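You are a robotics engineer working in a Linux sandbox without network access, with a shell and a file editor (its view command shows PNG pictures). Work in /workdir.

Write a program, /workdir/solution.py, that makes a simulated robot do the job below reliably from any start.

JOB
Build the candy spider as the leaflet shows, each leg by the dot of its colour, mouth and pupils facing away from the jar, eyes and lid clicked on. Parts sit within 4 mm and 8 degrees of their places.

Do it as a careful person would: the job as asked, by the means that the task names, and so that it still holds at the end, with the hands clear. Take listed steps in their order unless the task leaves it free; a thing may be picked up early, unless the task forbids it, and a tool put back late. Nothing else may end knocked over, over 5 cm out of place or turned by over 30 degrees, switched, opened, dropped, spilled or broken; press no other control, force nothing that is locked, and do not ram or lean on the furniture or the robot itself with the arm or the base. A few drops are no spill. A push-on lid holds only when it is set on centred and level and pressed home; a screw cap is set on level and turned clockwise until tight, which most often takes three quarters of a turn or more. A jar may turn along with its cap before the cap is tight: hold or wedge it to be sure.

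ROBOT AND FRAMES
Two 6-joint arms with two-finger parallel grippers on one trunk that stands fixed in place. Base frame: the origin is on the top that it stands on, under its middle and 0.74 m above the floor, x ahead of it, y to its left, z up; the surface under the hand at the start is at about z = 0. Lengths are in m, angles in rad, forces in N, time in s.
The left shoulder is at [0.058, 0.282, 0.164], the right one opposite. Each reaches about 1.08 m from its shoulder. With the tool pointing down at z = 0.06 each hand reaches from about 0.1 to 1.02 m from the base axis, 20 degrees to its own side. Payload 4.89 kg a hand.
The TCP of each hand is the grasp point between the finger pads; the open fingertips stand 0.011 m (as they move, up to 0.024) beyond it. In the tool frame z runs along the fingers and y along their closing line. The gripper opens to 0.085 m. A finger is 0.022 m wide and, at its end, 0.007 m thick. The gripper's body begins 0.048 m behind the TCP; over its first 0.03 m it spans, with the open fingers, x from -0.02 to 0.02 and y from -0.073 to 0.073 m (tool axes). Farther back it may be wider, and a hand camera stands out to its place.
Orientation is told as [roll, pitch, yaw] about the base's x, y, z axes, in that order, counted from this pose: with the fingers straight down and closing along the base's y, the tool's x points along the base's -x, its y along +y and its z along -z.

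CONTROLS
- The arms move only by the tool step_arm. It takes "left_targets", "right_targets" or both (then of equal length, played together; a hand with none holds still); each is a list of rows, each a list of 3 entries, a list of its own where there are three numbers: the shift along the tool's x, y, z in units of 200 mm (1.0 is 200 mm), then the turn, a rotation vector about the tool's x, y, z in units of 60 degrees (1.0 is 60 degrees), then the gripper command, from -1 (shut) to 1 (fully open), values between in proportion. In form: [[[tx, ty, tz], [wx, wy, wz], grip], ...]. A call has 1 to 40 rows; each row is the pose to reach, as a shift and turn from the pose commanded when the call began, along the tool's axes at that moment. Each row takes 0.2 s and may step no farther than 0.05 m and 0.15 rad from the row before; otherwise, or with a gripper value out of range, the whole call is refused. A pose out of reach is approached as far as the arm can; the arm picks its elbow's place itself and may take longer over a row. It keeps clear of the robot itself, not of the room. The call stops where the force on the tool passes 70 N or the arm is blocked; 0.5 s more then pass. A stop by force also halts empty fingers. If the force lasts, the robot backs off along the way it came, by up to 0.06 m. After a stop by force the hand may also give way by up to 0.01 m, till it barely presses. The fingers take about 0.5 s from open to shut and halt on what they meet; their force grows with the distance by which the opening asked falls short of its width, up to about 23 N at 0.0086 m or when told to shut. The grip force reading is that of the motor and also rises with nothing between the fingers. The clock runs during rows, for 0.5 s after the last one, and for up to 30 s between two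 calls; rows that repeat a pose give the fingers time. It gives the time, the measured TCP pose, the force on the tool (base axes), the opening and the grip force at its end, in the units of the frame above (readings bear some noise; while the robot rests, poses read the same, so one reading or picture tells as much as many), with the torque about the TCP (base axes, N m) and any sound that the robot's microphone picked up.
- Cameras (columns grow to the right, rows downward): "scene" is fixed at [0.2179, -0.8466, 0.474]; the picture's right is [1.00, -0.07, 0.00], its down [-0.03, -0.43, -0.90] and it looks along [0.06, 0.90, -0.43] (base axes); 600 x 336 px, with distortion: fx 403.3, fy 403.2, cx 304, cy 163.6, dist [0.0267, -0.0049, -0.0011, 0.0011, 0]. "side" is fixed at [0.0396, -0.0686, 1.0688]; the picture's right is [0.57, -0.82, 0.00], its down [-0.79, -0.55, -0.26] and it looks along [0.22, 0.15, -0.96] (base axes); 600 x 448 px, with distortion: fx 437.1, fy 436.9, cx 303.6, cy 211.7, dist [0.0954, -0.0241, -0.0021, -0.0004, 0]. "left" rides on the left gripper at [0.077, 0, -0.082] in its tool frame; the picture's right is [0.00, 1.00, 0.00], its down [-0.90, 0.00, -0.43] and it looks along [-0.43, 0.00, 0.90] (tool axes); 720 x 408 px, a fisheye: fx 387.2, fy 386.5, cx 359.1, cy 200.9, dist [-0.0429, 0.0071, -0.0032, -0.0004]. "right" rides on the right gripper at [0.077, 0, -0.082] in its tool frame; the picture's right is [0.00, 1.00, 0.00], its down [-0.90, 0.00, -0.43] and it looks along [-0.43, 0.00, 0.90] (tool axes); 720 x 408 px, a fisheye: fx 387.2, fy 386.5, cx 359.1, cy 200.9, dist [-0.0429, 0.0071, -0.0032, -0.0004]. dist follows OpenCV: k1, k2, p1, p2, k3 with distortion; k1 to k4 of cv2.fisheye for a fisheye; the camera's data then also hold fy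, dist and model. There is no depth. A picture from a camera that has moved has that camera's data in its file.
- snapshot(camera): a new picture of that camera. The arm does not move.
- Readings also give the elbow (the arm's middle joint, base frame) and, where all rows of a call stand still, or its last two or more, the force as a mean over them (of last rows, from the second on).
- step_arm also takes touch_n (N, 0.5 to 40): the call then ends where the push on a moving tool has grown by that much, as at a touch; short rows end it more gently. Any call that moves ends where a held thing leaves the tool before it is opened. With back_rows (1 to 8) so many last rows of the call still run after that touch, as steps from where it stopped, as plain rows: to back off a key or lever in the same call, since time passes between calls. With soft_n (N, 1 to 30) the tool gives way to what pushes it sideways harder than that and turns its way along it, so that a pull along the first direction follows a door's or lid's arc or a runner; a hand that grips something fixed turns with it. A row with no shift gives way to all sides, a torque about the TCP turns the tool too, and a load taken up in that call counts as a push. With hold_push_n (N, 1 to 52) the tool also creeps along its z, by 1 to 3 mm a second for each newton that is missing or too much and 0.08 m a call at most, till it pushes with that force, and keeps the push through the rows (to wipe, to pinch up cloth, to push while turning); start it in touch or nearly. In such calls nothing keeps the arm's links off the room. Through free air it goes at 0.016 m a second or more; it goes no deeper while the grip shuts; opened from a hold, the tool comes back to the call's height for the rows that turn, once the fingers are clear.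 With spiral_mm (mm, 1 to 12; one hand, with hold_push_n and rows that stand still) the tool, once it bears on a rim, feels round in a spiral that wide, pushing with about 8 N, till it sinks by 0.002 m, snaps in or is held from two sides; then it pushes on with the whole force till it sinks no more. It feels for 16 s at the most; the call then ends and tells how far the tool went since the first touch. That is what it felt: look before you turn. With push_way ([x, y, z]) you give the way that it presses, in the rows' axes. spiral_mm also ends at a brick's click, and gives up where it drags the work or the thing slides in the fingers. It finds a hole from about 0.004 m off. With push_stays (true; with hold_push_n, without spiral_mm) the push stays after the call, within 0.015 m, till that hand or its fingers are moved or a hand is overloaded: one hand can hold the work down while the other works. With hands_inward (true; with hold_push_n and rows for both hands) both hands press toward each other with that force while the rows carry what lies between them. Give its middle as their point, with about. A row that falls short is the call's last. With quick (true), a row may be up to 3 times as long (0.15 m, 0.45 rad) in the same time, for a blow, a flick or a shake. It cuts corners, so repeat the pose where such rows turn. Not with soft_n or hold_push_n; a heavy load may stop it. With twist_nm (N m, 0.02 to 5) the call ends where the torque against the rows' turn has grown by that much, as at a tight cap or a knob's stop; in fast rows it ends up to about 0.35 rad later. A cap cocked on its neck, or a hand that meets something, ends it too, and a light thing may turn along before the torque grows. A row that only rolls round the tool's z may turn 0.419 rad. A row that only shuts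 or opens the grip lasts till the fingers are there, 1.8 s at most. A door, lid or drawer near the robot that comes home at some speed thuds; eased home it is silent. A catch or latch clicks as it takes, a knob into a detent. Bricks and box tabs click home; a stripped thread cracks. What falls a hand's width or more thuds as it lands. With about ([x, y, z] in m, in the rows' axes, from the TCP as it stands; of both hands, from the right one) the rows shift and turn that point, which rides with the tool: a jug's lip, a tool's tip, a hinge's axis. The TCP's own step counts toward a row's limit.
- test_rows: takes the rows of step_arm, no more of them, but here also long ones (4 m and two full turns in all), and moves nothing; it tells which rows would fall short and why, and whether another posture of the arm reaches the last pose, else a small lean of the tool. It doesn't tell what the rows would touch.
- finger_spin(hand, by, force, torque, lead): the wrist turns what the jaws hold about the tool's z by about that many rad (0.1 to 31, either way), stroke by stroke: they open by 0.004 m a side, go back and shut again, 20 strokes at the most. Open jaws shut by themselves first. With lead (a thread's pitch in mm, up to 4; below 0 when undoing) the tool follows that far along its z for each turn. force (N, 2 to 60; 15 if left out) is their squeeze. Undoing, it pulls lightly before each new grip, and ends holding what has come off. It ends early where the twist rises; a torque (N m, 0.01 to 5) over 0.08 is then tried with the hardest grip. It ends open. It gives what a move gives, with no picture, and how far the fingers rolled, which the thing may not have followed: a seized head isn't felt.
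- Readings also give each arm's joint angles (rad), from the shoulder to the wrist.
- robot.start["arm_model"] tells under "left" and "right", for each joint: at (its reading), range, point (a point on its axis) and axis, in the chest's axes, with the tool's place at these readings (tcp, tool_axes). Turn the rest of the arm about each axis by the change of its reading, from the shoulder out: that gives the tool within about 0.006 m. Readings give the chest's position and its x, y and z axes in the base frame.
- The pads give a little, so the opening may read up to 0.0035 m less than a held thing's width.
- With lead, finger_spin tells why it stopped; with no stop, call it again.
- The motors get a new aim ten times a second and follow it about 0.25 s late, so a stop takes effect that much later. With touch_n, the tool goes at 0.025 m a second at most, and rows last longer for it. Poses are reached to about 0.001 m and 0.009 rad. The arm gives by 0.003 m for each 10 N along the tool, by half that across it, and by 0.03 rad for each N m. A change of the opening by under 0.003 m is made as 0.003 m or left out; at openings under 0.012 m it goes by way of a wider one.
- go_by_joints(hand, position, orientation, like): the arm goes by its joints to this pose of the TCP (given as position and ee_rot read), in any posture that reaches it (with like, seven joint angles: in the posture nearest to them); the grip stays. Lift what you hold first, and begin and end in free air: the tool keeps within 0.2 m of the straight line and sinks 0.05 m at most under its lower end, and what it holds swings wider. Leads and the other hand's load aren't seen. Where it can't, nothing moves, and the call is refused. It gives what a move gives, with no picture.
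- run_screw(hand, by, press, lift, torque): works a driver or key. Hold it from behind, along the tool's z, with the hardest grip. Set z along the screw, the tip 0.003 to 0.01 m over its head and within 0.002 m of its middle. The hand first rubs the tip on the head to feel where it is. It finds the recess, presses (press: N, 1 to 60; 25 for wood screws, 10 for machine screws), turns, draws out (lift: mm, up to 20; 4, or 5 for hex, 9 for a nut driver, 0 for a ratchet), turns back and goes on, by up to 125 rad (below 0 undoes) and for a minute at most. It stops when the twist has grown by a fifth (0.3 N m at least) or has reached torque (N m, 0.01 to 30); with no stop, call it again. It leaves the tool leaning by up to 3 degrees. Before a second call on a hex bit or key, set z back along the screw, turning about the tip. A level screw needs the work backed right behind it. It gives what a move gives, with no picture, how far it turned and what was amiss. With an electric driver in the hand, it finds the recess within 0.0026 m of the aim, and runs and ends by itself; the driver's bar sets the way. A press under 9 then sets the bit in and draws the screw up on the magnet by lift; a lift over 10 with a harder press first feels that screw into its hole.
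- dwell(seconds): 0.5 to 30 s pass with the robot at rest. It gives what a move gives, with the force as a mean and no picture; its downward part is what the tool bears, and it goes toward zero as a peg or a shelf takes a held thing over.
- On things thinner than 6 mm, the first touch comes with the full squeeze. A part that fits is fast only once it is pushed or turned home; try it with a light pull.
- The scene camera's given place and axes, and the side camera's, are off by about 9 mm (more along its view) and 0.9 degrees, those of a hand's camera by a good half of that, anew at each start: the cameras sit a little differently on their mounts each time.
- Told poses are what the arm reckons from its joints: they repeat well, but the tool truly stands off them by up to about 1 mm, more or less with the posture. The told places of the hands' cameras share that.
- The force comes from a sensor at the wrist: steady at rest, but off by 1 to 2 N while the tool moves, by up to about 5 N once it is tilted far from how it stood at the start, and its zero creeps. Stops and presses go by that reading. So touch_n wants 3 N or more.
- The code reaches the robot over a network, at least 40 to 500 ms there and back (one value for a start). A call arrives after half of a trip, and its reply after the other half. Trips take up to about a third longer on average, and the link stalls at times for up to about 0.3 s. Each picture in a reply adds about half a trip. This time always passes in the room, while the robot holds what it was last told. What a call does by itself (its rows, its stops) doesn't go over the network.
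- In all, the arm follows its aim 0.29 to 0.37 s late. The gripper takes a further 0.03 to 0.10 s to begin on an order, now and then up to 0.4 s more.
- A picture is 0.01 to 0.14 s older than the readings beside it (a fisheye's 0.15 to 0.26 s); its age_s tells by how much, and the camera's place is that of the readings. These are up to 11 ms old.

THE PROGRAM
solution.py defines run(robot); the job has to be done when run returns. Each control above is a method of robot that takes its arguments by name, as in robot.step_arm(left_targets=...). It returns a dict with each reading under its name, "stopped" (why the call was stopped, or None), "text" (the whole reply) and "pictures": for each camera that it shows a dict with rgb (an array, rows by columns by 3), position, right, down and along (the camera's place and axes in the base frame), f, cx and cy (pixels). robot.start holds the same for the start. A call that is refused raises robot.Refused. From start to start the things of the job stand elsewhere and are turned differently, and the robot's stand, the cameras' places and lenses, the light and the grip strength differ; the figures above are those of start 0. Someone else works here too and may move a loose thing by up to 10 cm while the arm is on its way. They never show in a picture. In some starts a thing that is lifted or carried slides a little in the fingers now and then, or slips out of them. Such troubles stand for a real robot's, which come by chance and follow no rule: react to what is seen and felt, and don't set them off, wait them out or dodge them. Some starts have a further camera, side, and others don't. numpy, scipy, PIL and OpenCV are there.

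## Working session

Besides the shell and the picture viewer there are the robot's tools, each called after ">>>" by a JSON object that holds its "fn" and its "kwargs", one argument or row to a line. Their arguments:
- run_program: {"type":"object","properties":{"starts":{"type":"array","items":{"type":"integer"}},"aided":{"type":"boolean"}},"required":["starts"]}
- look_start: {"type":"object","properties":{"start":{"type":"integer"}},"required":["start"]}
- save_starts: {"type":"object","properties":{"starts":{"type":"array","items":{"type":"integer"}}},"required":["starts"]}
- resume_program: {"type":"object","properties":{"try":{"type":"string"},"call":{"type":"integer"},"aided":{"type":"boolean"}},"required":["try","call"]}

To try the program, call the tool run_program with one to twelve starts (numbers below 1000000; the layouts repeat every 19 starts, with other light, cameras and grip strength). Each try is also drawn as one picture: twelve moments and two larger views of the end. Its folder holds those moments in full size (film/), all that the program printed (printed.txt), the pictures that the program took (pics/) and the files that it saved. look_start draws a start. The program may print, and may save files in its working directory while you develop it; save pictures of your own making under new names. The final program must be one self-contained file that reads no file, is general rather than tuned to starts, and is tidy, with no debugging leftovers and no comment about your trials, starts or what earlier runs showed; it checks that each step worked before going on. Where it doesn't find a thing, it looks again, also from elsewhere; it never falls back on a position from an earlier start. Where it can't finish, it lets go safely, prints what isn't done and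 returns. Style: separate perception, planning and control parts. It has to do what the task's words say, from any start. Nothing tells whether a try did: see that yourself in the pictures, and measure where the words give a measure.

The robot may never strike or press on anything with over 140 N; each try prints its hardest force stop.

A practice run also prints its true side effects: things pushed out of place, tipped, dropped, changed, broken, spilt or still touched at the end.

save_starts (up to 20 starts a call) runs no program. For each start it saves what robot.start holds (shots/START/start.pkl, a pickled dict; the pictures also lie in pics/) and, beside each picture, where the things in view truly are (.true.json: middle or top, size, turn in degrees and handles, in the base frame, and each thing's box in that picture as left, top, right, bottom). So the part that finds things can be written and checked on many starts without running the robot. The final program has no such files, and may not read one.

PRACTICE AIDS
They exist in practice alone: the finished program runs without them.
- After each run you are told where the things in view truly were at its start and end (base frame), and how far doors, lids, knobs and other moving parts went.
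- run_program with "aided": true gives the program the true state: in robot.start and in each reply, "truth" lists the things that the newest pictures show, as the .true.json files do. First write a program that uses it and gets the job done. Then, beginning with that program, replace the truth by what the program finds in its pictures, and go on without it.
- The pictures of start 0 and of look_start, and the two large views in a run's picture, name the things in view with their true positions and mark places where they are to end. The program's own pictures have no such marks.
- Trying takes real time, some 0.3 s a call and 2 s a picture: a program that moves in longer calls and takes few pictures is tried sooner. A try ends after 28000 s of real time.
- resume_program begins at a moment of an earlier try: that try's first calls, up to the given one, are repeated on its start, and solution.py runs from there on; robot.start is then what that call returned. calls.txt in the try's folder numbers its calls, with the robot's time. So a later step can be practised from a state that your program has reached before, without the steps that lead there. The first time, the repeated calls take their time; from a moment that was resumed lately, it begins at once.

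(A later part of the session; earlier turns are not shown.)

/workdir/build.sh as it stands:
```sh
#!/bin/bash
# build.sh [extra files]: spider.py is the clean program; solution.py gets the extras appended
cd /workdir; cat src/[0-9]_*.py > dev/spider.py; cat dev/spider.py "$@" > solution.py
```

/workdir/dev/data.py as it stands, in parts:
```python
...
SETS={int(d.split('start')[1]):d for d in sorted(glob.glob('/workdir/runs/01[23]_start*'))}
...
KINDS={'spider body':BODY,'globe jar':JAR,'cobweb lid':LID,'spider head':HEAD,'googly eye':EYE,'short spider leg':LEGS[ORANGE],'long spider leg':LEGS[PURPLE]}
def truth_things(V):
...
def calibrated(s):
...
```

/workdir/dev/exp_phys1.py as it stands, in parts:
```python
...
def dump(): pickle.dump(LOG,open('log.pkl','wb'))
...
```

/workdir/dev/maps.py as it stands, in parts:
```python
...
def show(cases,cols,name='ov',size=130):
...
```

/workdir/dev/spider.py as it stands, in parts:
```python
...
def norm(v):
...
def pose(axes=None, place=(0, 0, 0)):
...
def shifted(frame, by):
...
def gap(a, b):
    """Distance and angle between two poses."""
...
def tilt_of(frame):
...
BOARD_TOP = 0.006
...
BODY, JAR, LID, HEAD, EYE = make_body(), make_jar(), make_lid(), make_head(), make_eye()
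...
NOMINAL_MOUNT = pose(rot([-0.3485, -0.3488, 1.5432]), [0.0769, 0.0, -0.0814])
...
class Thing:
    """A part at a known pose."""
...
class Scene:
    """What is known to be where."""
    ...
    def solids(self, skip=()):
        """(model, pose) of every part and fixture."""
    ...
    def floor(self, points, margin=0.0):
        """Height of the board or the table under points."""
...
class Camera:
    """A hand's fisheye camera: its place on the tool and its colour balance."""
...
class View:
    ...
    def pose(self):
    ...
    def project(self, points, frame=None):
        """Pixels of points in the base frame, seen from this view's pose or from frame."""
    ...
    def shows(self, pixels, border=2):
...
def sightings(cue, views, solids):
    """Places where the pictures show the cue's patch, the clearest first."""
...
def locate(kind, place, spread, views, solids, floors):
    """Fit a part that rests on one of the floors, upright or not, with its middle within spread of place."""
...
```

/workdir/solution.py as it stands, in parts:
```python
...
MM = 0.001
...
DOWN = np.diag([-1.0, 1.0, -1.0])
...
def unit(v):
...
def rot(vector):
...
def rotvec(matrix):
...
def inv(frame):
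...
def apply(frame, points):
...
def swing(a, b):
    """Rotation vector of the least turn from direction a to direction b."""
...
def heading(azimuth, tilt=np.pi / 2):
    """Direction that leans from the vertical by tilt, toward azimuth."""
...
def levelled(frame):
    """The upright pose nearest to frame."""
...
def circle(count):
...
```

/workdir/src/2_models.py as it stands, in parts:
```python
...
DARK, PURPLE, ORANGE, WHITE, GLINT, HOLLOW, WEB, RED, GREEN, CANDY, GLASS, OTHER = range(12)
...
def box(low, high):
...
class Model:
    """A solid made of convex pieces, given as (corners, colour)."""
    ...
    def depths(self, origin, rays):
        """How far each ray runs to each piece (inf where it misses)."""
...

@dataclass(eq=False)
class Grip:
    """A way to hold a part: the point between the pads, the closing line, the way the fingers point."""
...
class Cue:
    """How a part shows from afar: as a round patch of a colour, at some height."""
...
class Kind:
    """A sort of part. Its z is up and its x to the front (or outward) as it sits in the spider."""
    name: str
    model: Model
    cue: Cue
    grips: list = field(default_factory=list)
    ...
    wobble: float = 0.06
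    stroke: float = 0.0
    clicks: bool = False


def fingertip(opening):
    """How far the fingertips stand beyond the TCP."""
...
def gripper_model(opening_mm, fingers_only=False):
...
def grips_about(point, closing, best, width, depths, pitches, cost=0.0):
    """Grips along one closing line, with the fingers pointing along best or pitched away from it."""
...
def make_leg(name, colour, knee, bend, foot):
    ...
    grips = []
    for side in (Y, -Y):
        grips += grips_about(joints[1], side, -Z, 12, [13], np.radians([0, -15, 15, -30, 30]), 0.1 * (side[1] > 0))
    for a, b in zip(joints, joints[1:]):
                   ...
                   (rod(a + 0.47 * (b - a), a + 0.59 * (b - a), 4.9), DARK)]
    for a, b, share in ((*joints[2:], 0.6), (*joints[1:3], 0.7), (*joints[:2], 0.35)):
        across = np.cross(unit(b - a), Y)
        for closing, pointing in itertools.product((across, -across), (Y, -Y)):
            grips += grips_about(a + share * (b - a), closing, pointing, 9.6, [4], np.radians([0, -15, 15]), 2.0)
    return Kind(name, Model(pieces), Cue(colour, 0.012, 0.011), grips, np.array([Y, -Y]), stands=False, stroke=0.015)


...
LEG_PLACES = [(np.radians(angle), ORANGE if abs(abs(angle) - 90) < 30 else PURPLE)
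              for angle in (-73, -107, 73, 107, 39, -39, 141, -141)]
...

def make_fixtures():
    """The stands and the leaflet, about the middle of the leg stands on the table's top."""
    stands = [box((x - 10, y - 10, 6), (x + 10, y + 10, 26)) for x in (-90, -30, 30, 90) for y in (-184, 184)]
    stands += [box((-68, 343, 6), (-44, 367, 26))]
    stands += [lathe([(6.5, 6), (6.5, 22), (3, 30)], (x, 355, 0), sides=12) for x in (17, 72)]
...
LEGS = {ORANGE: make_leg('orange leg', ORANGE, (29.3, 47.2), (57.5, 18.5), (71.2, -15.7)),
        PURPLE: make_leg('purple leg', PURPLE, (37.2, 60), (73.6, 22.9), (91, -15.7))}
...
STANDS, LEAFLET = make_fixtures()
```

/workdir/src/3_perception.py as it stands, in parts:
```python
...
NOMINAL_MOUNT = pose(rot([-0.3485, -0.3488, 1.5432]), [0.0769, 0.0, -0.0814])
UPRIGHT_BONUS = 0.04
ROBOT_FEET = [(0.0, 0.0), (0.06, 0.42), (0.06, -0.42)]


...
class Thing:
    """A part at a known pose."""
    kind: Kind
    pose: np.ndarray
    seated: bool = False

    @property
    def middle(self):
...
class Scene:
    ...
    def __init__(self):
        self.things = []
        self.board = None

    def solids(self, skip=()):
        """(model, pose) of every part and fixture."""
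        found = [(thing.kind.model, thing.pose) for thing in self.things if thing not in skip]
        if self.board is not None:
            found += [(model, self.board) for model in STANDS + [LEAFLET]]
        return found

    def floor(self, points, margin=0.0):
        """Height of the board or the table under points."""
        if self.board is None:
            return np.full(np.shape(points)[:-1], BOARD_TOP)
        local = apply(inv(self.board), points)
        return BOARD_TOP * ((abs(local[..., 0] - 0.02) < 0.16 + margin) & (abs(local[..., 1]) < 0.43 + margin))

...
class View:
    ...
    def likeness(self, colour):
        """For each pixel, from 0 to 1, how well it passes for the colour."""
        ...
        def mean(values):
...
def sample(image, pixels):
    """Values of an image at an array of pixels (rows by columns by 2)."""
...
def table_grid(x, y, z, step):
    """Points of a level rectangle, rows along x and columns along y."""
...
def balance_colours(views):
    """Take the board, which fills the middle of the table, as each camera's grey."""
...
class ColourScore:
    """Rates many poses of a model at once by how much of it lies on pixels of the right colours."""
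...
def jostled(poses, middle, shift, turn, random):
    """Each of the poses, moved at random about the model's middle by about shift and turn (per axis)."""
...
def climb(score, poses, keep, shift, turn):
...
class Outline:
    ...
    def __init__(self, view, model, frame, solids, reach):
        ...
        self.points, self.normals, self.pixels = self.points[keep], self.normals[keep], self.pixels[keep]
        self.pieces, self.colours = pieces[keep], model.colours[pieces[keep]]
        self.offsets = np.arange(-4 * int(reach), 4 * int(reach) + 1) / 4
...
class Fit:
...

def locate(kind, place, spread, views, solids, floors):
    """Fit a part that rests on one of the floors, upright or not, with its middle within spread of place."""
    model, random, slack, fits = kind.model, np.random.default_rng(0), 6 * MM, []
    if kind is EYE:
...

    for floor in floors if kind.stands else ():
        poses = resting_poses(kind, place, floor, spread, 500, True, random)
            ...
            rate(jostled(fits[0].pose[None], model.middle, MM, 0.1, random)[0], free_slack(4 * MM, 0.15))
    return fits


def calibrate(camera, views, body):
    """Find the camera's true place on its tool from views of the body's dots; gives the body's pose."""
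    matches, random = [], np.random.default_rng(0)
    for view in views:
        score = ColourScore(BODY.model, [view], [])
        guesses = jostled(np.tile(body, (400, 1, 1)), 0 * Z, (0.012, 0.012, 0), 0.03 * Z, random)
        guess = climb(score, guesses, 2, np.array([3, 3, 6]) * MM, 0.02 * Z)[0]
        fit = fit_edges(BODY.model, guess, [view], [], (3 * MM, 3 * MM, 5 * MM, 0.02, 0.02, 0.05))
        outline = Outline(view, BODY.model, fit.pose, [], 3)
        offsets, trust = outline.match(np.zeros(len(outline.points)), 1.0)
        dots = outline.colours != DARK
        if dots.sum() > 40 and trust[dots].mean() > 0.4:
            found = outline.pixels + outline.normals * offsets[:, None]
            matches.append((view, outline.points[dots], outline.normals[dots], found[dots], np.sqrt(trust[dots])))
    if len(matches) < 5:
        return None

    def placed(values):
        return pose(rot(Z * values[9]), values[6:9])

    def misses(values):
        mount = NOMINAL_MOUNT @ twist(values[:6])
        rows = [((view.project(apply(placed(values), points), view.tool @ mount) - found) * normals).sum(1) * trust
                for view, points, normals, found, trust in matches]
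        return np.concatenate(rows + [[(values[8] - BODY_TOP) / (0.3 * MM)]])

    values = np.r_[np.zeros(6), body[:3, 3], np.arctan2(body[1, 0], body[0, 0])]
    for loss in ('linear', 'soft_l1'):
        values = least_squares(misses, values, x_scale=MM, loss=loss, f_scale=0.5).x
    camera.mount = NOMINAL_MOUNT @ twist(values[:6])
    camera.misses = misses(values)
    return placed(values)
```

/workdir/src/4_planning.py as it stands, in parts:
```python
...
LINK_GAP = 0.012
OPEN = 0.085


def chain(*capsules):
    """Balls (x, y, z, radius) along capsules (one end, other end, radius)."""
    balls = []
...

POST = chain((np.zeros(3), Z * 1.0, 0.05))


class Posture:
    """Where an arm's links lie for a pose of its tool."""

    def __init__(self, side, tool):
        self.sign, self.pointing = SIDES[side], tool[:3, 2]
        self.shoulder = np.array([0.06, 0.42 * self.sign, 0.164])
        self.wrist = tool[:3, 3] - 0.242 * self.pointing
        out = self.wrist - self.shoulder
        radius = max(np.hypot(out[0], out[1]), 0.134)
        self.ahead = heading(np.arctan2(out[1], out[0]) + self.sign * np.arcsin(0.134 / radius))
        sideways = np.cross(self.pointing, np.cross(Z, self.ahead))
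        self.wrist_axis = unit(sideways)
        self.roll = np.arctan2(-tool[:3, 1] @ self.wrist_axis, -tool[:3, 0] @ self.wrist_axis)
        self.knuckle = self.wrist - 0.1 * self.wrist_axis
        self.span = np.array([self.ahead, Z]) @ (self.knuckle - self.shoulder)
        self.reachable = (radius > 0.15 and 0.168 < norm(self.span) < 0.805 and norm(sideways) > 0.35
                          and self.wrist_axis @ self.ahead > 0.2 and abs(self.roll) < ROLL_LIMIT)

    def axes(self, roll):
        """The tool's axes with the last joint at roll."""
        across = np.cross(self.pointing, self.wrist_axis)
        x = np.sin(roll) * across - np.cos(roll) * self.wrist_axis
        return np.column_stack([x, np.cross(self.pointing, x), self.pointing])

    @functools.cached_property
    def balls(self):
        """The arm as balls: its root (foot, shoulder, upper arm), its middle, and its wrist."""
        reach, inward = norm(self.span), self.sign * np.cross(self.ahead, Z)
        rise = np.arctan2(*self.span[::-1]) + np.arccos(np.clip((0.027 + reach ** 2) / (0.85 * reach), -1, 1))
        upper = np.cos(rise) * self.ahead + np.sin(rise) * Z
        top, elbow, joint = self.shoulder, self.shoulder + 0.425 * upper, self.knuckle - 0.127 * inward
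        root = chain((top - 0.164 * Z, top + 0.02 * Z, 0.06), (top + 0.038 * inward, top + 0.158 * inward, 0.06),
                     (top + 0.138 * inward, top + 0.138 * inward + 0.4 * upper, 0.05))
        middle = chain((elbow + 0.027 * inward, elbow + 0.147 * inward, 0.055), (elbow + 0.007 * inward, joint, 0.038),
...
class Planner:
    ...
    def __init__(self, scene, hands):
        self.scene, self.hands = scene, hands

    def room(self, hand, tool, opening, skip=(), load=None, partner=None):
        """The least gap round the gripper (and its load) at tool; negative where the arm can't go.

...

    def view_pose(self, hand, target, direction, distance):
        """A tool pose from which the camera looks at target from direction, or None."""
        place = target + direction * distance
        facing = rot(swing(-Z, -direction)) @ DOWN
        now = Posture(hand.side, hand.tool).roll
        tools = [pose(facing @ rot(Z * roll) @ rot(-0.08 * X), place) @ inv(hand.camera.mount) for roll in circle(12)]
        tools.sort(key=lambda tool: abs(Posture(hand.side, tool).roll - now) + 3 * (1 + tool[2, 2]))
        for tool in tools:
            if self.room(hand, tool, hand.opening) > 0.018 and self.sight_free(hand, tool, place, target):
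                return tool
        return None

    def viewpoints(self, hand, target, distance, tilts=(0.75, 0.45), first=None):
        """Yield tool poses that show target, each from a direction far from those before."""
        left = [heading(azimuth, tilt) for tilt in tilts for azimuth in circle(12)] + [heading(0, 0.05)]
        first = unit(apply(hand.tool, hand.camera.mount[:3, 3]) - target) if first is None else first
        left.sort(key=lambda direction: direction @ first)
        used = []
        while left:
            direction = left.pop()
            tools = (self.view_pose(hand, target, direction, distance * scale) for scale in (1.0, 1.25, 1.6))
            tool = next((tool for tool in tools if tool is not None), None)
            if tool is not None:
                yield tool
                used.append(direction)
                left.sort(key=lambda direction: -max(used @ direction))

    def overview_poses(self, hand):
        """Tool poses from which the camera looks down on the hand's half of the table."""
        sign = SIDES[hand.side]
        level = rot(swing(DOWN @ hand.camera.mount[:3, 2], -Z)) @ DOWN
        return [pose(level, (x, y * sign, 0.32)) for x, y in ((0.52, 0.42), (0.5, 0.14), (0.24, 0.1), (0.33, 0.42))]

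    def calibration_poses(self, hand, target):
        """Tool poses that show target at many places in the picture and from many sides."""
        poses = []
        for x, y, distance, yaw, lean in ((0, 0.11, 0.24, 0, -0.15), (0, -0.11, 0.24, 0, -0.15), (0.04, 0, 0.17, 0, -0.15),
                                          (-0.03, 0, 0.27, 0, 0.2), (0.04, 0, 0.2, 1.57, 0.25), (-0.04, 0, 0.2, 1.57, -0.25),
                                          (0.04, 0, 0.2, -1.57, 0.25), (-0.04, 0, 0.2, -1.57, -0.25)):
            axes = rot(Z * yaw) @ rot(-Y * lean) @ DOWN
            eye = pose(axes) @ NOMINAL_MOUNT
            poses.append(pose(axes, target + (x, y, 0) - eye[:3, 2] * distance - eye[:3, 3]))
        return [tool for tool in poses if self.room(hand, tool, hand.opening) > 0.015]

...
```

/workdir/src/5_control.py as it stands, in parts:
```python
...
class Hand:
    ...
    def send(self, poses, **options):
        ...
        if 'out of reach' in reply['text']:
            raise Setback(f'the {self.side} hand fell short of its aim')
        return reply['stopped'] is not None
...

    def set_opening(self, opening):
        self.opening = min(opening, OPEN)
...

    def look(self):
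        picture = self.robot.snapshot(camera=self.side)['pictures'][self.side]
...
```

```bash
cd /workdir && cat > dev/t_rough.py <<'EOF'
from data import *; import time
for s in SETS:
    V=calibrated(s); T=truth_things(V); o=[v for v in V if v.tag=='over']
    for v in o: v.camera=Camera.__new__(Camera); v.camera.__dict__.update([w for w in V if w.side==v.side and w.tag!='over'][0].camera.__dict__); v.cal=v.camera.mount; v.camera.mount=NOMINAL_MOUNT
    body=[t for t in T if t.kind is BODY][0]; t0=time.time()
    S=sightings(BODY.cue,o,[]); line=f'{s}: body cands {len(S)} '
    for p in S[:2]:
        near=sorted(o,key=lambda v:norm(v.pose[:3,3]-p))[:1]
        f=locate(BODY,p,0.04,near,[],[BOARD_TOP])[0]; line+=f'{(f.pose[:3,3]-body.pose[:3,3]).round(3)} {np.degrees(gap(f.pose,body.pose)[1]):.1f} s{f.support:.2f} c{f.colour:.2f} |'
    print(line,round(time.time()-t0,1))
    for v in o: v.camera.mount=v.cal
    board=shifted(body.pose,-Z*body.pose[2,3]); sc=Scene(); sc.board=board; sc.things=[t for t in T if t.kind is BODY or 'leg' in t.kind.name]
    line='    '
    for k in (JAR,LID,HEAD,EYE,EYE):
        t0=time.time(); S=sightings(k.cue,o,sc.solids()); p=S[0]; th=min([t for t in T if t.kind is k],key=lambda t:norm(t.middle-p))
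        near=[v for v in sorted(o,key=lambda v:norm(v.pose[:3,3]-p)) if v.shows(v.project(p),20)][:3]
        f=locate(k,p,0.012,near,sc.solids(),[float(sc.floor(p))])[0]; new=Thing(k,f.pose); sc.things.append(new)
        line+=f'{k.name} {norm((p-th.middle)[:2])*1000:.0f}>{norm(new.middle-th.middle)*1000:.0f} t{np.degrees(tilt_of(f.pose)):.0f}/{th.t["tilt"]} s{f.support:.2f} {time.time()-t0:.1f}s| '
    print(line,flush=True)
EOF
./build.sh && ./py dev/t_rough.py
```

```text
11: body cands 1 [ 0.01  -0.005  0.   ] 0.1 s0.83 c1.59 | 0.5
    jar 6>1 t75/73 s0.66 1.6s| lid 4>1 t0/0 s0.84 0.7s| head 4>1 t0/0 s0.56 1.0s| eye 4>1 t105/0 s0.66 1.1s| eye 3>2 t109/0 s0.68 1.1s| 
14: body cands 1 [-0.005 -0.005 -0.001] 0.4 s0.88 c1.67 | 0.3
    jar 8>1 t0/0 s0.48 1.3s| lid 1>0 t3/0 s0.84 1.0s| head 4>1 t0/0 s0.61 1.0s| eye 3>1 t167/168 s0.75 1.1s| eye 2>1 t107/0 s0.56 1.0s| 
4: body cands 1 [-0.    -0.007  0.001] 0.5 s0.80 c0.97 | 0.3
    jar 5>1 t0/0 s0.52 1.1s| lid 2>1 t0/0 s0.85 0.7s| head 4>1 t104/103 s0.67 1.3s| eye 2>2 t88/0 s0.50 1.0s| eye 3>3 t109/0 s0.48 0.9s| 
0: body cands 2 [-0.002 -0.001  0.001] 0.5 s0.57 c1.79 |[0.428 0.125 0.   ] 2.0 s0.15 c0.08 | 0.4
    jar 2>0 t0/0 s0.58 1.2s| lid 2>1 t0/0 s0.81 0.7s| head 7>1 t0/0 s0.54 0.7s| eye 3>1 t105/0 s0.55 1.0s| eye 3>1 t105/0 s0.62 0.9s| 
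12: body cands 3 [-0.002  0.002  0.   ] 0.2 s0.79 c0.95 |[0.445 0.283 0.   ] 98.1 s0.26 c0.02 | 0.4
    jar 9>1 t0/0 s0.44 1.1s| lid 5>1 t0/0 s0.75 0.6s| head 1>1 t0/0 s0.52 0.9s| eye 2>1 t109/0 s0.58 1.0s| eye 5>1 t102/0 s0.60 1.0s| 
13: body cands 1 [-0.004  0.    -0.   ] 0.1 s0.90 c1.61 | 0.3
    jar 4>3 t10/0 s0.53 1.5s| lid 6>1 t0/0 s0.80 0.7s| head 3>1 t0/0 s0.52 1.0s| eye 1>1 t162/77 s0.64 1.2s| eye 3>2 t102/0 s0.55 0.9s| 
15: body cands 1 [-0.002 -0.003 -0.001] 0.2 s0.82 c1.61 | 0.3
    jar 4>3 t0/0 s0.43 1.1s| lid 5>2 t16/14 s0.82 0.9s| head 1>1 t0/0 s0.60 1.0s| eye 2>2 t102/0 s0.55 1.2s| eye 3>3 t103/0 s0.47 1.0s| 
16: body cands 2 [-0.006  0.    -0.001] 0.4 s0.44 c1.30 |[0.44  0.112 0.   ] 37.4 s0.31 c0.15 | 0.4
    jar 4>0 t0/0 s0.52 1.2s| lid 2>1 t0/0 s0.70 0.7s| head 4>3 t147/0 s0.59 0.9s| eye 1>2 t105/0 s0.62 1.1s| eye 1>3 t106/0 s0.46 0.9s| 
3: body cands 1 [-0.002 -0.007 -0.001] 0.2 s0.80 c1.69 | 0.3
    jar 9>2 t0/0 s0.45 1.2s| lid 8>1 t0/0 s0.70 0.7s| head 4>0 t0/0 s0.60 1.0s| eye 3>1 t103/0 s0.62 1.2s| eye 1>2 t109/0 s0.54 1.0s| 
5: body cands 1 [-0.009  0.005  0.001] 0.8 s0.51 c-0.39 | 0.3
    jar 5>1 t0/0 s0.47 1.2s| lid 3>1 t0/0 s0.83 0.7s| head 4>4 t147/0 s0.56 1.2s| eye 2>1 t104/0 s0.62 1.1s| eye 4>5 t79/0 s0.46 1.0s| 
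8: body cands 1 [-0.002 -0.003 -0.001] 0.3 s0.84 c1.54 | 0.3
    jar 3>0 t0/0 s0.60 1.2s| lid 4>1 t0/0 s0.79 0.7s| head 3>1 t0/0 s0.62 0.9s| eye 2>2 t132/77 s0.65 1.1s| eye 4>2 t105/0 s0.62 1.0s| 
9: body cands 1 [-0.007  0.001 -0.001] 0.0 s0.81 c1.64 | 0.3
    jar 8>2 t0/0 s0.50 1.2s| lid 4>1 t0/0 s0.84 0.7s| head 4>1 t0/0 s0.67 1.0s| eye 3>1 t103/0 s0.47 1.3s| eye 2>2 t107/0 s0.50 1.0s| 
```

```bash
cd /workdir && python - <<'EOF'
import re
def sub(path, old, new, count=1):
    s=open(path).read(); assert old in s, (path, old); open(path,'w').write(s.replace(old,new,count))
m='src/2_models.py'
sub(m,'''    stroke: float = 0.0
    clicks: bool = False
''','''    stroke: float = 0.0
    push: float = 7.0
    clicks: bool = False
''')
sub(m,'''    """A sort of part. Its z is up and its x to the front (or outward) as it sits in the spider."""''',
'''    """A sort of part. Its z is up and its x to the front (or outward) as it sits in the spider.

    It goes into its seat over the length stroke, with a force of push at the most.
    """''')
sub(m,'''np.radians([0, -15, 15, -30, 30]), 0.1 * (side[1] > 0))''','''np.radians([0, -15, 15, -30, 30]))''')
sub(m,'''    for a, b, share in ((*joints[2:], 0.6), (*joints[1:3], 0.7), (*joints[:2], 0.35)):
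        across = np.cross(unit(b - a), Y)
        for closing, pointing in itertools.product((across, -across), (Y, -Y)):
            grips += grips_about(a + share * (b - a), closing, pointing, 9.6, [4], np.radians([0, -15, 15]), 2.0)
    return Kind(name, Model(pieces), Cue(colour, 0.012, 0.011), grips, np.array([Y, -Y]), stands=False, stroke=0.015)''',
'''    for a, b, share in ((*joints[2:], 0.45), (*joints[1:3], 0.7), (*joints[:2], 0.4)):
        across = np.cross(unit(b - a), Y)
        for closing, side in itertools.product((across, -across), (Y, -Y)):
            grips += grips_about(a + share * (b - a), closing, side, 9.6, [2], np.radians([-55, -45, 45, 55]), 1.0)
    return Kind(name, Model(pieces), Cue(colour, 0.012, 0.011), grips, np.array([Y, -Y]), stands=False, stroke=0.015, push=3.5)''')
sub(m,'''def make_fixtures():
    """The stands and the leaflet, about the middle of the leg stands on the table's top."""
    stands = [box((x - 10, y - 10, 6), (x + 10, y + 10, 26)) for x in (-90, -30, 30, 90) for y in (-184, 184)]
''','''LEG_STANDS = [pose(rot(Z * np.sign(y) * np.pi / 2), np.array([x, y, 26]) * MM) for y in (-184, 184) for x in (-90, -30, 30, 90)]


def make_fixtures():
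    """The stands and the leaflet, about the middle of the leg stands on the table's top."""
    stands = [box((-10, -10, -20), (10, 10, 0)) + stand[:3, 3] / MM for stand in LEG_STANDS]
''')

p='src/3_perception.py'
sub(p,'''    """A part at a known pose."""
    kind: Kind
    pose: np.ndarray
    seated: bool = False
''','''    """A part at a known pose, and the part that it is seated on."""
    kind: Kind
    pose: np.ndarray
    base: 'Thing' = None
''')
sub(p,'''        self.board = None

    def solids''','''        self.board = None

    def move(self, thing, frame):
        """Give a part a new pose; what is seated on it goes along."""
        for other in self.things:
            if other.base is thing:
                self.move(other, frame @ inv(thing.pose) @ other.pose)
        thing.pose = frame

    def forget(self, thing):
        for other in [other for other in self.things if other.base is thing]:
            self.forget(other)
        self.things.remove(thing)

    def solids''')
sub(p,'''        self.pieces, self.colours = pieces[keep], model.colours[pieces[keep]]''','''        self.pieces, self.colours = pieces[keep], model.colours[pieces[keep]]''')
sub(p,'''def locate(kind, place, spread, views, solids, floors):
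    """Fit a part that rests on one of the floors, upright or not, with its middle within spread of place."""
''','''def locate(kind, place, spread, views, solids, floors, hint=None):
    """Fit a part with its middle within spread of place: at hint, or resting on one of the floors, upright or not."""
''')
sub(p,'''    for floor in floors if kind.stands else ():''','''    if hint is not None:
        rate(hint, level_slack(3 * MM, 0.1, 2 * MM), UPRIGHT_BONUS)
    for floor in floors if kind.stands else ():''')
sub(p,'''    return fits


def calibrate''','''    return fits


def refit(kind, start, views, solids, shift, turn):
    """Fit a part that is expected at start, but may have shifted and turned by about so much."""
    model = kind.model
    if kind is EYE:
        return fit_edges(model, start, views, solids, free_slack(shift, 0.005))
    score = ColourScore(model, views, solids)
    guesses = jostled(np.tile(start, (400, 1, 1)), model.middle, shift, turn, np.random.default_rng(0))
    fits = [fit_edges(model, guess, views, solids, free_slack(3 * MM, 0.04))
            for guess in (start, climb(score, guesses, 2, shift / 2, turn / 2)[0])]
    return fits[fits[1].support > fits[0].support + 0.03]


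def register(views, body, solids):
    """Fit the body in the first view, and shift the other views so that they show it there too."""
    fits = [fit_edges(BODY.model, body, [view], solids, level_slack(4 * MM, 0.04, 0.1 * MM)) for view in views]
    for view, fit in zip(views[1:], fits[1:]):
        if min(fit.support, fits[0].support) > SURE:
            view.tool = fits[0].pose @ inv(fit.pose) @ view.tool
    return fits[0] if fits[0].support > SURE else max(fits, key=lambda fit: fit.support)


def leg_in_stand(stand, views, solids):
    """The kind of leg that the pictures show in a stand, or None."""
    guesses = jostled(np.tile(stand, (30, 1, 1)), 0 * Z, (MM, MM, 0), 0.03 * Z, np.random.default_rng(0))
    scores = {kind: ColourScore(kind.model, views, solids)(guesses).max() for kind in LEGS.values()}
    return max(scores, key=scores.get) if max(scores.values()) > 0 else None


def dot_colours(body, views):
    """The colour of the dot by each of the body's leg holes."""
    dots = apply(body, [0.0255 * heading(azimuth) for azimuth, _ in LEG_PLACES])
    votes = [sum(sample(view.likeness(colour), view.project(dots)[None])[0] for view in views) for colour in LEGS]
    return [list(LEGS)[index] for index in np.argmax(votes, axis=0)]


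def calibrate''')
sub(p,'''UPRIGHT_BONUS = 0.04
''','''UPRIGHT_BONUS = 0.04
SURE = 0.33
''')

q='src/4_planning.py'
sub(q,'''POST = chain((np.zeros(3), Z * 1.0, 0.05))
''','''POST = chain((np.zeros(3), Z * 1.0, 0.05))


@dataclass(eq=False)
class Slot:
    """A place in the spider: the kind of part, the slot that it sits on, its pose there, and the part in it."""
    name: str
    kind: Kind
    base: 'Slot' = None
    seat: np.ndarray = None
    thing: Thing = None

    @property
    def pose(self):
        return self.base.thing.pose @ self.seat


def leaflet_steps(body, colours):
    """The spider's slots in the order of the leaflet, given the colours of the dots."""
    base = Slot('body', BODY, thing=body)
    jar = Slot('jar', JAR, base, pose(None, (0.078, 0, -0.016)))
    head = Slot('head', HEAD, base, pose(rot(Z * np.pi), (-0.064, 0, 0)))
    legs = [Slot(f'{kind.name} at {np.degrees(azimuth):.0f} degrees', kind, base, pose(rot(Z * azimuth), 0.038 * heading(azimuth)))
            for colour, kind in LEGS.items() for (azimuth, _), dot in zip(LEG_PLACES, colours) if dot == colour]
    eyes = [Slot(f'{side} eye', EYE, head, pose(None, (0.003, 0.0127 * sign, 0.0444))) for side, sign in SIDES.items()]
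    return [jar, Slot('lid', LID, jar, pose(None, (0, 0, 0.0665))), *legs, head, *eyes]


@dataclass(eq=False)
class Move:
    """Which hand takes a part how, with the fingers how far open, and where it puts it."""
    hand: 'Hand'
    grip: Grip
    opening: float
    goal: np.ndarray
''')
sub(q,'''OPEN = 0.085
''','''OPEN = 0.085
RELEASE = 0.008
APPROACH = 0.045
HOVER = 0.005
''')
sub(q,'''        self.scene, self.hands = scene, hands

''','''        self.scene, self.hands = scene, hands
        self.failed = []

''')
s=open(q).read()
a=s.index('    def view_pose('); b=s.index('    def calibration_poses')
s=s[:a]+'''    def view_pose(self, hand, target, direction, distance):
        """A tool pose from which the camera looks at target from direction, or None."""
        place = target + direction * distance
        facing = rot(swing(-Z, -direction)) @ DOWN
        now = Posture(hand.side, hand.tool).roll
        tools = [pose(facing @ rot(Z * roll) @ rot(-0.08 * X), place) @ inv(hand.camera.mount) for roll in circle(12)]
        tools.sort(key=lambda tool: abs(Posture(hand.side, tool).roll - now) + 3 * (1 + tool[2, 2]))
        for tool in tools:
            if self.room(hand, tool, OPEN) > 0.018 and self.sight_free(hand, tool, place, target):
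                return tool
        return None

    def exposure(self, hand, thing, place):
        """The share of a part that nothing hides from place."""
        skin = thing.kind.model.skin
        points = apply(thing.pose, skin[::len(skin) // 24])
        rays, free = unit(points - place), np.ones(len(points), bool)
        for model, frame in self.scene.solids([thing]) + [(gripper_model(round(hand.other.width / MM)), hand.other.tool)]:
            if norm(np.cross(rays, apply(frame, model.middle) - place)).min() < model.radius:
                free &= model.depths(apply(inv(frame), place), rays @ frame[:3, :3]).min(1) > norm(points - place)
        return free.mean()

    def viewpoints(self, hand, thing, distance, used=(), wanted=None):
        """Yield tool poses that show a part well, each from a direction far from those used.

        The first is near the wanted direction; without one, near where the camera is now.
        """
        target, used = thing.middle, list(used)
        directions = [heading(azimuth, tilt) for tilt in (0.45, 0.75, 1.0) for azimuth in circle(12)] + [heading(0, 0.05)]
        left = [(direction, self.exposure(hand, thing, target + direction * distance)) for direction in directions]
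        near = unit(apply(hand.tool, hand.camera.mount[:3, 3]) - target)

        def worth(option):
            direction, shown = option
            if used:
                return 2 * shown - max(0.2, *(used @ direction)) + 0.1 * direction @ near
            return 2 * shown + direction @ (near if wanted is None else 2 * wanted)

        while left:
            left.sort(key=worth)
            direction = left.pop()[0]
            tools = (self.view_pose(hand, target, direction, distance * scale) for scale in (1.0, 1.25, 1.6))
            tool = next((tool for tool in tools if tool is not None), None)
            if tool is not None:
                yield tool
                used.append(direction)

    def overview_poses(self, hand, attempt):
        """Tool poses from which the camera looks down on the hand's half of the table, others at each attempt."""
        level = rot(Z * (0, 1.2, -1.2)[attempt] * SIDES[hand.side]) @ rot(swing(DOWN @ hand.camera.mount[:3, 2], -Z)) @ DOWN
        eye = level @ hand.camera.mount[:3, 3]
        places = (((0.42, 0.42), (0.4, 0.14), (0.14, 0.1), (0.23, 0.42)),
                  ((0.5, 0.52), (0.48, 0.28), (0.32, 0.28), (0.3, 0.0), (0.16, 0.2), (0.3, 0.54)),
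                  ((0.38, 0.56), (0.5, 0.36), (0.42, 0.06), (0.18, 0.02), (0.22, 0.28), (0.24, 0.56)))[attempt]
        return [pose(level, (x - eye[0], y * SIDES[hand.side] - eye[1], 0.32 - 0.04 * attempt)) for x, y in places]

'''+s[b:]
s=s.replace('''        return [tool for tool in poses if self.room(hand, tool, hand.opening) > 0.015]''','''        return [tool for tool in poses if self.room(hand, tool, OPEN) > 0.015]''')
s=s.rstrip('\n')+'''

    def hover(self, kind, goal):
        """The pose of a part just clear above goal."""
        return shifted(goal, Z * (kind.stroke + HOVER))

    def can_handle(self, hand, thing, grip, frame, opening, margin):
        """Whether the open gripper fits round a part at frame and on its way there, and can lift it clear."""
        tool, parked = frame @ grip.tool(), (self.parking(hand.other), OPEN)
        load = Load(thing, grip, inv(grip.tool()))
        return (all(self.room(hand, shifted(tool, -back * tool[:3, 2]), opening, [thing], None, parked) > margin
                    for back in (0, APPROACH, APPROACH / 2))
                and self.room(hand, self.hover(thing.kind, frame) @ grip.tool(), grip.width, [thing], load, parked) > 0)

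    def choose(self, thing, goals, steepest, focus, holder=None):
        """The best Move of a part to one of the goals, with the tool at most steepest from upright there; or None.

        The camera is to be on the side of focus. A holder keeps the grip that it has.
        """
        grips = [holder.load.grip] if holder else [grip for grip in thing.kind.grips if thing.pose[2, :3] @ grip.pointing < -0.35]
        hands = [holder] if holder else self.hands
        if not grips or not goals:
            return None
        tools = np.array([grip.tool() for grip in grips])
        ends = np.array(goals) @ tools[:, None]
        leans = np.arccos(np.clip(-ends[..., 2, 2], -1, 1))
        own = np.array([grip.cost for grip in grips]) + np.arccos(np.clip(-(thing.pose @ tools)[:, 2, 2], -1, 1)) ** 2
        costs = own[:, None] + leans ** 2 + 2 * norm((ends @ NOMINAL_MOUNT[:, 3])[..., :2] - focus[:2])
        costs = np.array([np.where(leans < steepest, costs, np.inf) - 0.5 * SIDES[hand.side] * thing.middle[1]
                          + np.array([self.failed.count((hand, grip)) for grip in grips])[:, None] for hand in hands])
        order = np.argsort(costs, axis=None)[:np.isfinite(costs).sum()]

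        @functools.lru_cache(None)
        def opening_for(hand, grip, margin):
            if holder:
                return grip.width
            openings = (min(grip.width + spare, OPEN) for spare in (0.024, 0.016, 0.01))
            return next((opening for opening in openings if self.can_handle(hand, thing, grip, thing.pose, opening, margin)), None)

        for margin in (2.5 * MM, 0.5 * MM):
            for h, g, index in zip(*np.unravel_index(order, costs.shape)):
                hand, grip, opening = hands[h], grips[g], opening_for(hands[h], grips[g], margin)
                if opening and self.can_handle(hand, thing, grip, goals[index], grip.width + RELEASE, margin):
                    return Move(hand, grip, opening, goals[index])
        return None

    def to_seat(self, thing, slot, holder=None):
        """A Move of a part into its slot, or None."""
        goals = [slot.pose @ pose(rot(Z * turn)) for turn in circle(12 if thing.kind.model.round else 1)]
        return self.choose(thing, goals, 0.3 if thing.kind.clicks else 0.6, slot.base.thing.pose[:3, 3], holder)

    def to_rest(self, thing, holder=None):
        """A Move that leaves a part in a stand, upright on the board, or at least less upside down; or None."""
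        kind, place = thing.kind, thing.middle
        others = np.vstack([apply(frame, model.skin[::5]) for model, frame in self.scene.solids([thing])])
        if not kind.stands:
            stands = [self.scene.board @ stand for stand in LEG_STANDS]
            empty = [stand for stand in stands if norm(others - apply(stand, 0.012 * Z)).min() > 0.009]
            return self.choose(thing, empty, 1.05, place, holder)
        spots = apply(self.scene.board, table_grid((-0.09, 0.14), (-0.38, 0.39), BOARD_TOP, 0.02).reshape(-1, 3))
        free = cKDTree(others[:, :2]).query(spots[:, :2])[0]
        worth = np.minimum(free, 0.1) - 0.1 * norm(spots - place) - (free < kind.model.radius + 0.015)
        chosen = []
        for spot in spots[np.argsort(-worth)]:
            if len(chosen) < 4 and all(norm(spot - other) > 0.07 for other in chosen):
                chosen.append(spot)
        postures = [[-Z]]
        if tilt_of(thing.pose) > 1.9:
            postures.append([heading(azimuth, 1.65) for azimuth in circle(24)])
        for downs in postures:
            axes = [rot(Z * turn) @ rot(swing(down, -Z)) for down in downs for turn in circle(12)]
            goals = [pose(a, spot - Z * (kind.model.outline @ a[2]).min()) for a in axes for spot in chosen]
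            move = self.choose(thing, goals, 1.2, place, holder)
            if move:
                return move
        return None


'''
open(q,'w').write(s)

c='src/5_control.py'
s=open(c).read()
a=s.index('    def set_opening')
s=s[:a]+'''    def settle(self, tool):
        """Go to a nearby pose, and correct what the arm misses it by."""
        for _ in range(4):
            distance, angle = gap(self.tool, tool)
            if distance < 0.35 * MM and angle < 0.008:
                return
            self.follow([tool], 0.015)

    def set_opening(self, opening):
        if abs(opening - self.opening) > MM:
            self.opening = opening
            self.send([self.tool] * 2)

    def back_off(self, distance=APPROACH):
        self.follow([shifted(self.tool, -distance * self.tool[:3, 2])], 0.012)

    def grasp(self, thing, grip):
        """From the approach pose, close the fingers on a part and lift it clear."""
        tool, opening = thing.pose @ grip.tool(), self.opening
        self.settle(shifted(tool, -APPROACH * tool[:3, 2]))
        if self.follow([tool], 0.005, touch_n=5):
            self.back_off()
            raise Setback(f'the fingers met something on their way to the {thing.kind.name}')
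        self.settle(tool)
        self.set_opening(0.0)
        if abs(self.width - grip.width) > 4 * MM:
            self.set_opening(opening)
            self.back_off()
            raise Setback(f'the fingers did not close on the {thing.kind.name}')
        self.load, thing.base = Load(thing, grip, inv(grip.tool())), None
        self.follow([shifted(self.tool, Z * (thing.kind.stroke + 0.012))], 0.008)

    def lower(self, tool, push):
        """Go straight down to a pose, with a force of push at the most; gives how far it fell short."""
        before = self.force[2]
        if not self.follow([tool], 0.003, touch_n=push) and self.force[2] - before < 1.0:
            return max(self.tool[2, 3] - tool[2, 3], 0.0)
        return self.tool[2, 3] - tool[2, 3]

    def release(self):
        width, self.load = self.width, None
        self.set_opening(min(width + RELEASE, OPEN))
        self.back_off()

    def press(self, tool, force):
        """Press down with the shut fingers on what lies at their tips at tool; true if it clicks."""
        clicks, above = self.clicks, self.tool
        self.follow([shifted(tool, 3 * MM * Z)], 0.005, touch_n=5)
        self.follow([shifted(tool, -0.014 * Z)], 1.5 * MM, touch_n=force)
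        self.follow([above], 0.008)
        return self.clicks > clicks

'''+s[s.index('    def look'):]
open(c,'w').write(s)
EOF
cat > src/6_job.py <<'EOF'
# ----------------------------------------------------------------------------------------------
# The job
# ----------------------------------------------------------------------------------------------


class Scout:
    """Moves the hands about, and keeps the scene up to date from their pictures."""

    def __init__(self, scene, planner, hands):
        self.scene, self.planner, self.hands = scene, planner, hands
        self.body = None

    def go(self, hand, tool):
        """Bring a hand to a pose through free air, if need be with the other hand out of the way."""
        path = self.planner.route(hand, tool)
        if path is None and not hand.other.load and self.park(hand.other):
            path = self.planner.route(hand, tool)
        if path is None:
            raise Setback(f'no free way for the {hand.side} hand')
        hand.follow(path)

    def park(self, hand):
        """Take a hand to its side of the table; true if it has moved."""
        parking = self.planner.parking(hand)
        path = self.planner.route(hand, parking) if gap(hand.tool, parking)[0] > 0.01 else None
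        if path:
            hand.follow(path)
        return bool(path)

    def pictures(self, hand, poses, count=99):
        """Views from the first count of the poses that the hand can get to."""
        views = []
        for tool in poses:
            path = self.planner.route(hand, tool)
            if path is None:
                continue
            try:
                hand.follow(path)
            except OutOfReach:
                continue
            hand.set_opening(OPEN)
            views.append(hand.look())
            if len(views) == count:
                break
        return views

    def overview(self, attempt):
        views = []
        for hand in self.hands:
            if not hand.load:
                if not hand.other.load:
                    self.park(hand.other)
                views += self.pictures(hand, self.planner.overview_poses(hand, attempt))
        return views

    def first_look(self):
        """Find the body, calibrate the cameras on it, and note the other parts; gives the dots' colours."""
        views = []
        for attempt in range(3):
            views += self.overview(attempt)
            balance_colours(views)
            fits = [locate(BODY, place, 0.04, nearest(views, place, 1), [], [BOARD_TOP])[0]
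                    for place in sightings(BODY.cue, views, [])[:3]]
            if fits and max(fit.support for fit in fits) > SURE:
                break
        else:
            raise Setback('the body is not to be seen')
        self.body = Thing(BODY, max(fits, key=lambda fit: fit.support).pose)
        self.scene.things.append(self.body)
        self.scene.board = pose(None, self.body.pose[:3, 3] * (1, 1, 0))
        for hand in self.hands[::-1]:
            self.park(hand.other)
            close = self.pictures(hand, self.planner.calibration_poses(hand, self.body.pose[:3, 3]))
            found = calibrate(hand.camera, close, self.body.pose)
            if found is None:
                raise Setback(f"the {hand.side} camera doesn't show the body's dots")
            self.body.pose = found
        self.scene.board = shifted(self.body.pose, -Z * self.body.pose[2, 3])
        self.note_parts(views)
        return dot_colours(self.body.pose, close)

    def note_parts(self, views):
        for stand in (self.scene.board @ stand for stand in LEG_STANDS):
            kind = leg_in_stand(stand, nearest(views, stand[:3, 3], 3), [])
            if kind:
                self.scene.things.append(Thing(kind, stand))
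        for kind in (JAR, LID, HEAD, EYE, EYE):
            self.scene.things += itertools.islice(self.candidates(kind, views), 1)

    def candidates(self, kind, views):
        """Yield parts of a kind that the views seem to show, apart from those known."""
        solids = self.scene.solids()
        for place in sightings(kind.cue, views, solids)[:5]:
            spread = 0.012 if kind.stands else 0.04
            fit = locate(kind, place, spread, nearest(views, place, 3), solids, [self.scene.floor(place)])[0]
            if fit.support > 0.8 * SURE:
                yield Thing(kind, fit.pose)

    def close_views(self, thing, count, wanted=None):
        """Views of a part from several sides, by the hand on its side where that can get there."""
        views = []
        for hand in sorted(self.hands, key=lambda hand: -SIDES[hand.side] * thing.middle[1]):
            if len(views) < count and not hand.load:
                if not hand.other.load:
                    self.park(hand.other)
                poses = self.planner.viewpoints(hand, thing, 0.125 + 1.1 * thing.kind.model.radius, (), wanted)
                views += self.pictures(hand, poses, count - len(views))
        return views

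    def survey(self, thing):
        """Measure a loose part's pose from close by; false if it isn't there."""
        kind = thing.kind
        views = self.close_views(thing, 4 if kind is EYE else 3)
        floors = sorted({float(self.scene.floor(thing.middle, margin)) for margin in (-0.015, 0.015)})
        raised = tilt_of(thing.pose) < 0.2 and thing.pose[2, 3] > 0.024
        fit = locate(kind, thing.middle, 0.008, views, self.scene.solids([thing]), floors, thing.pose if raised else None)[0]
        thing.pose = fit.pose
        return fit.support > SURE

    def find(self, kind, near):
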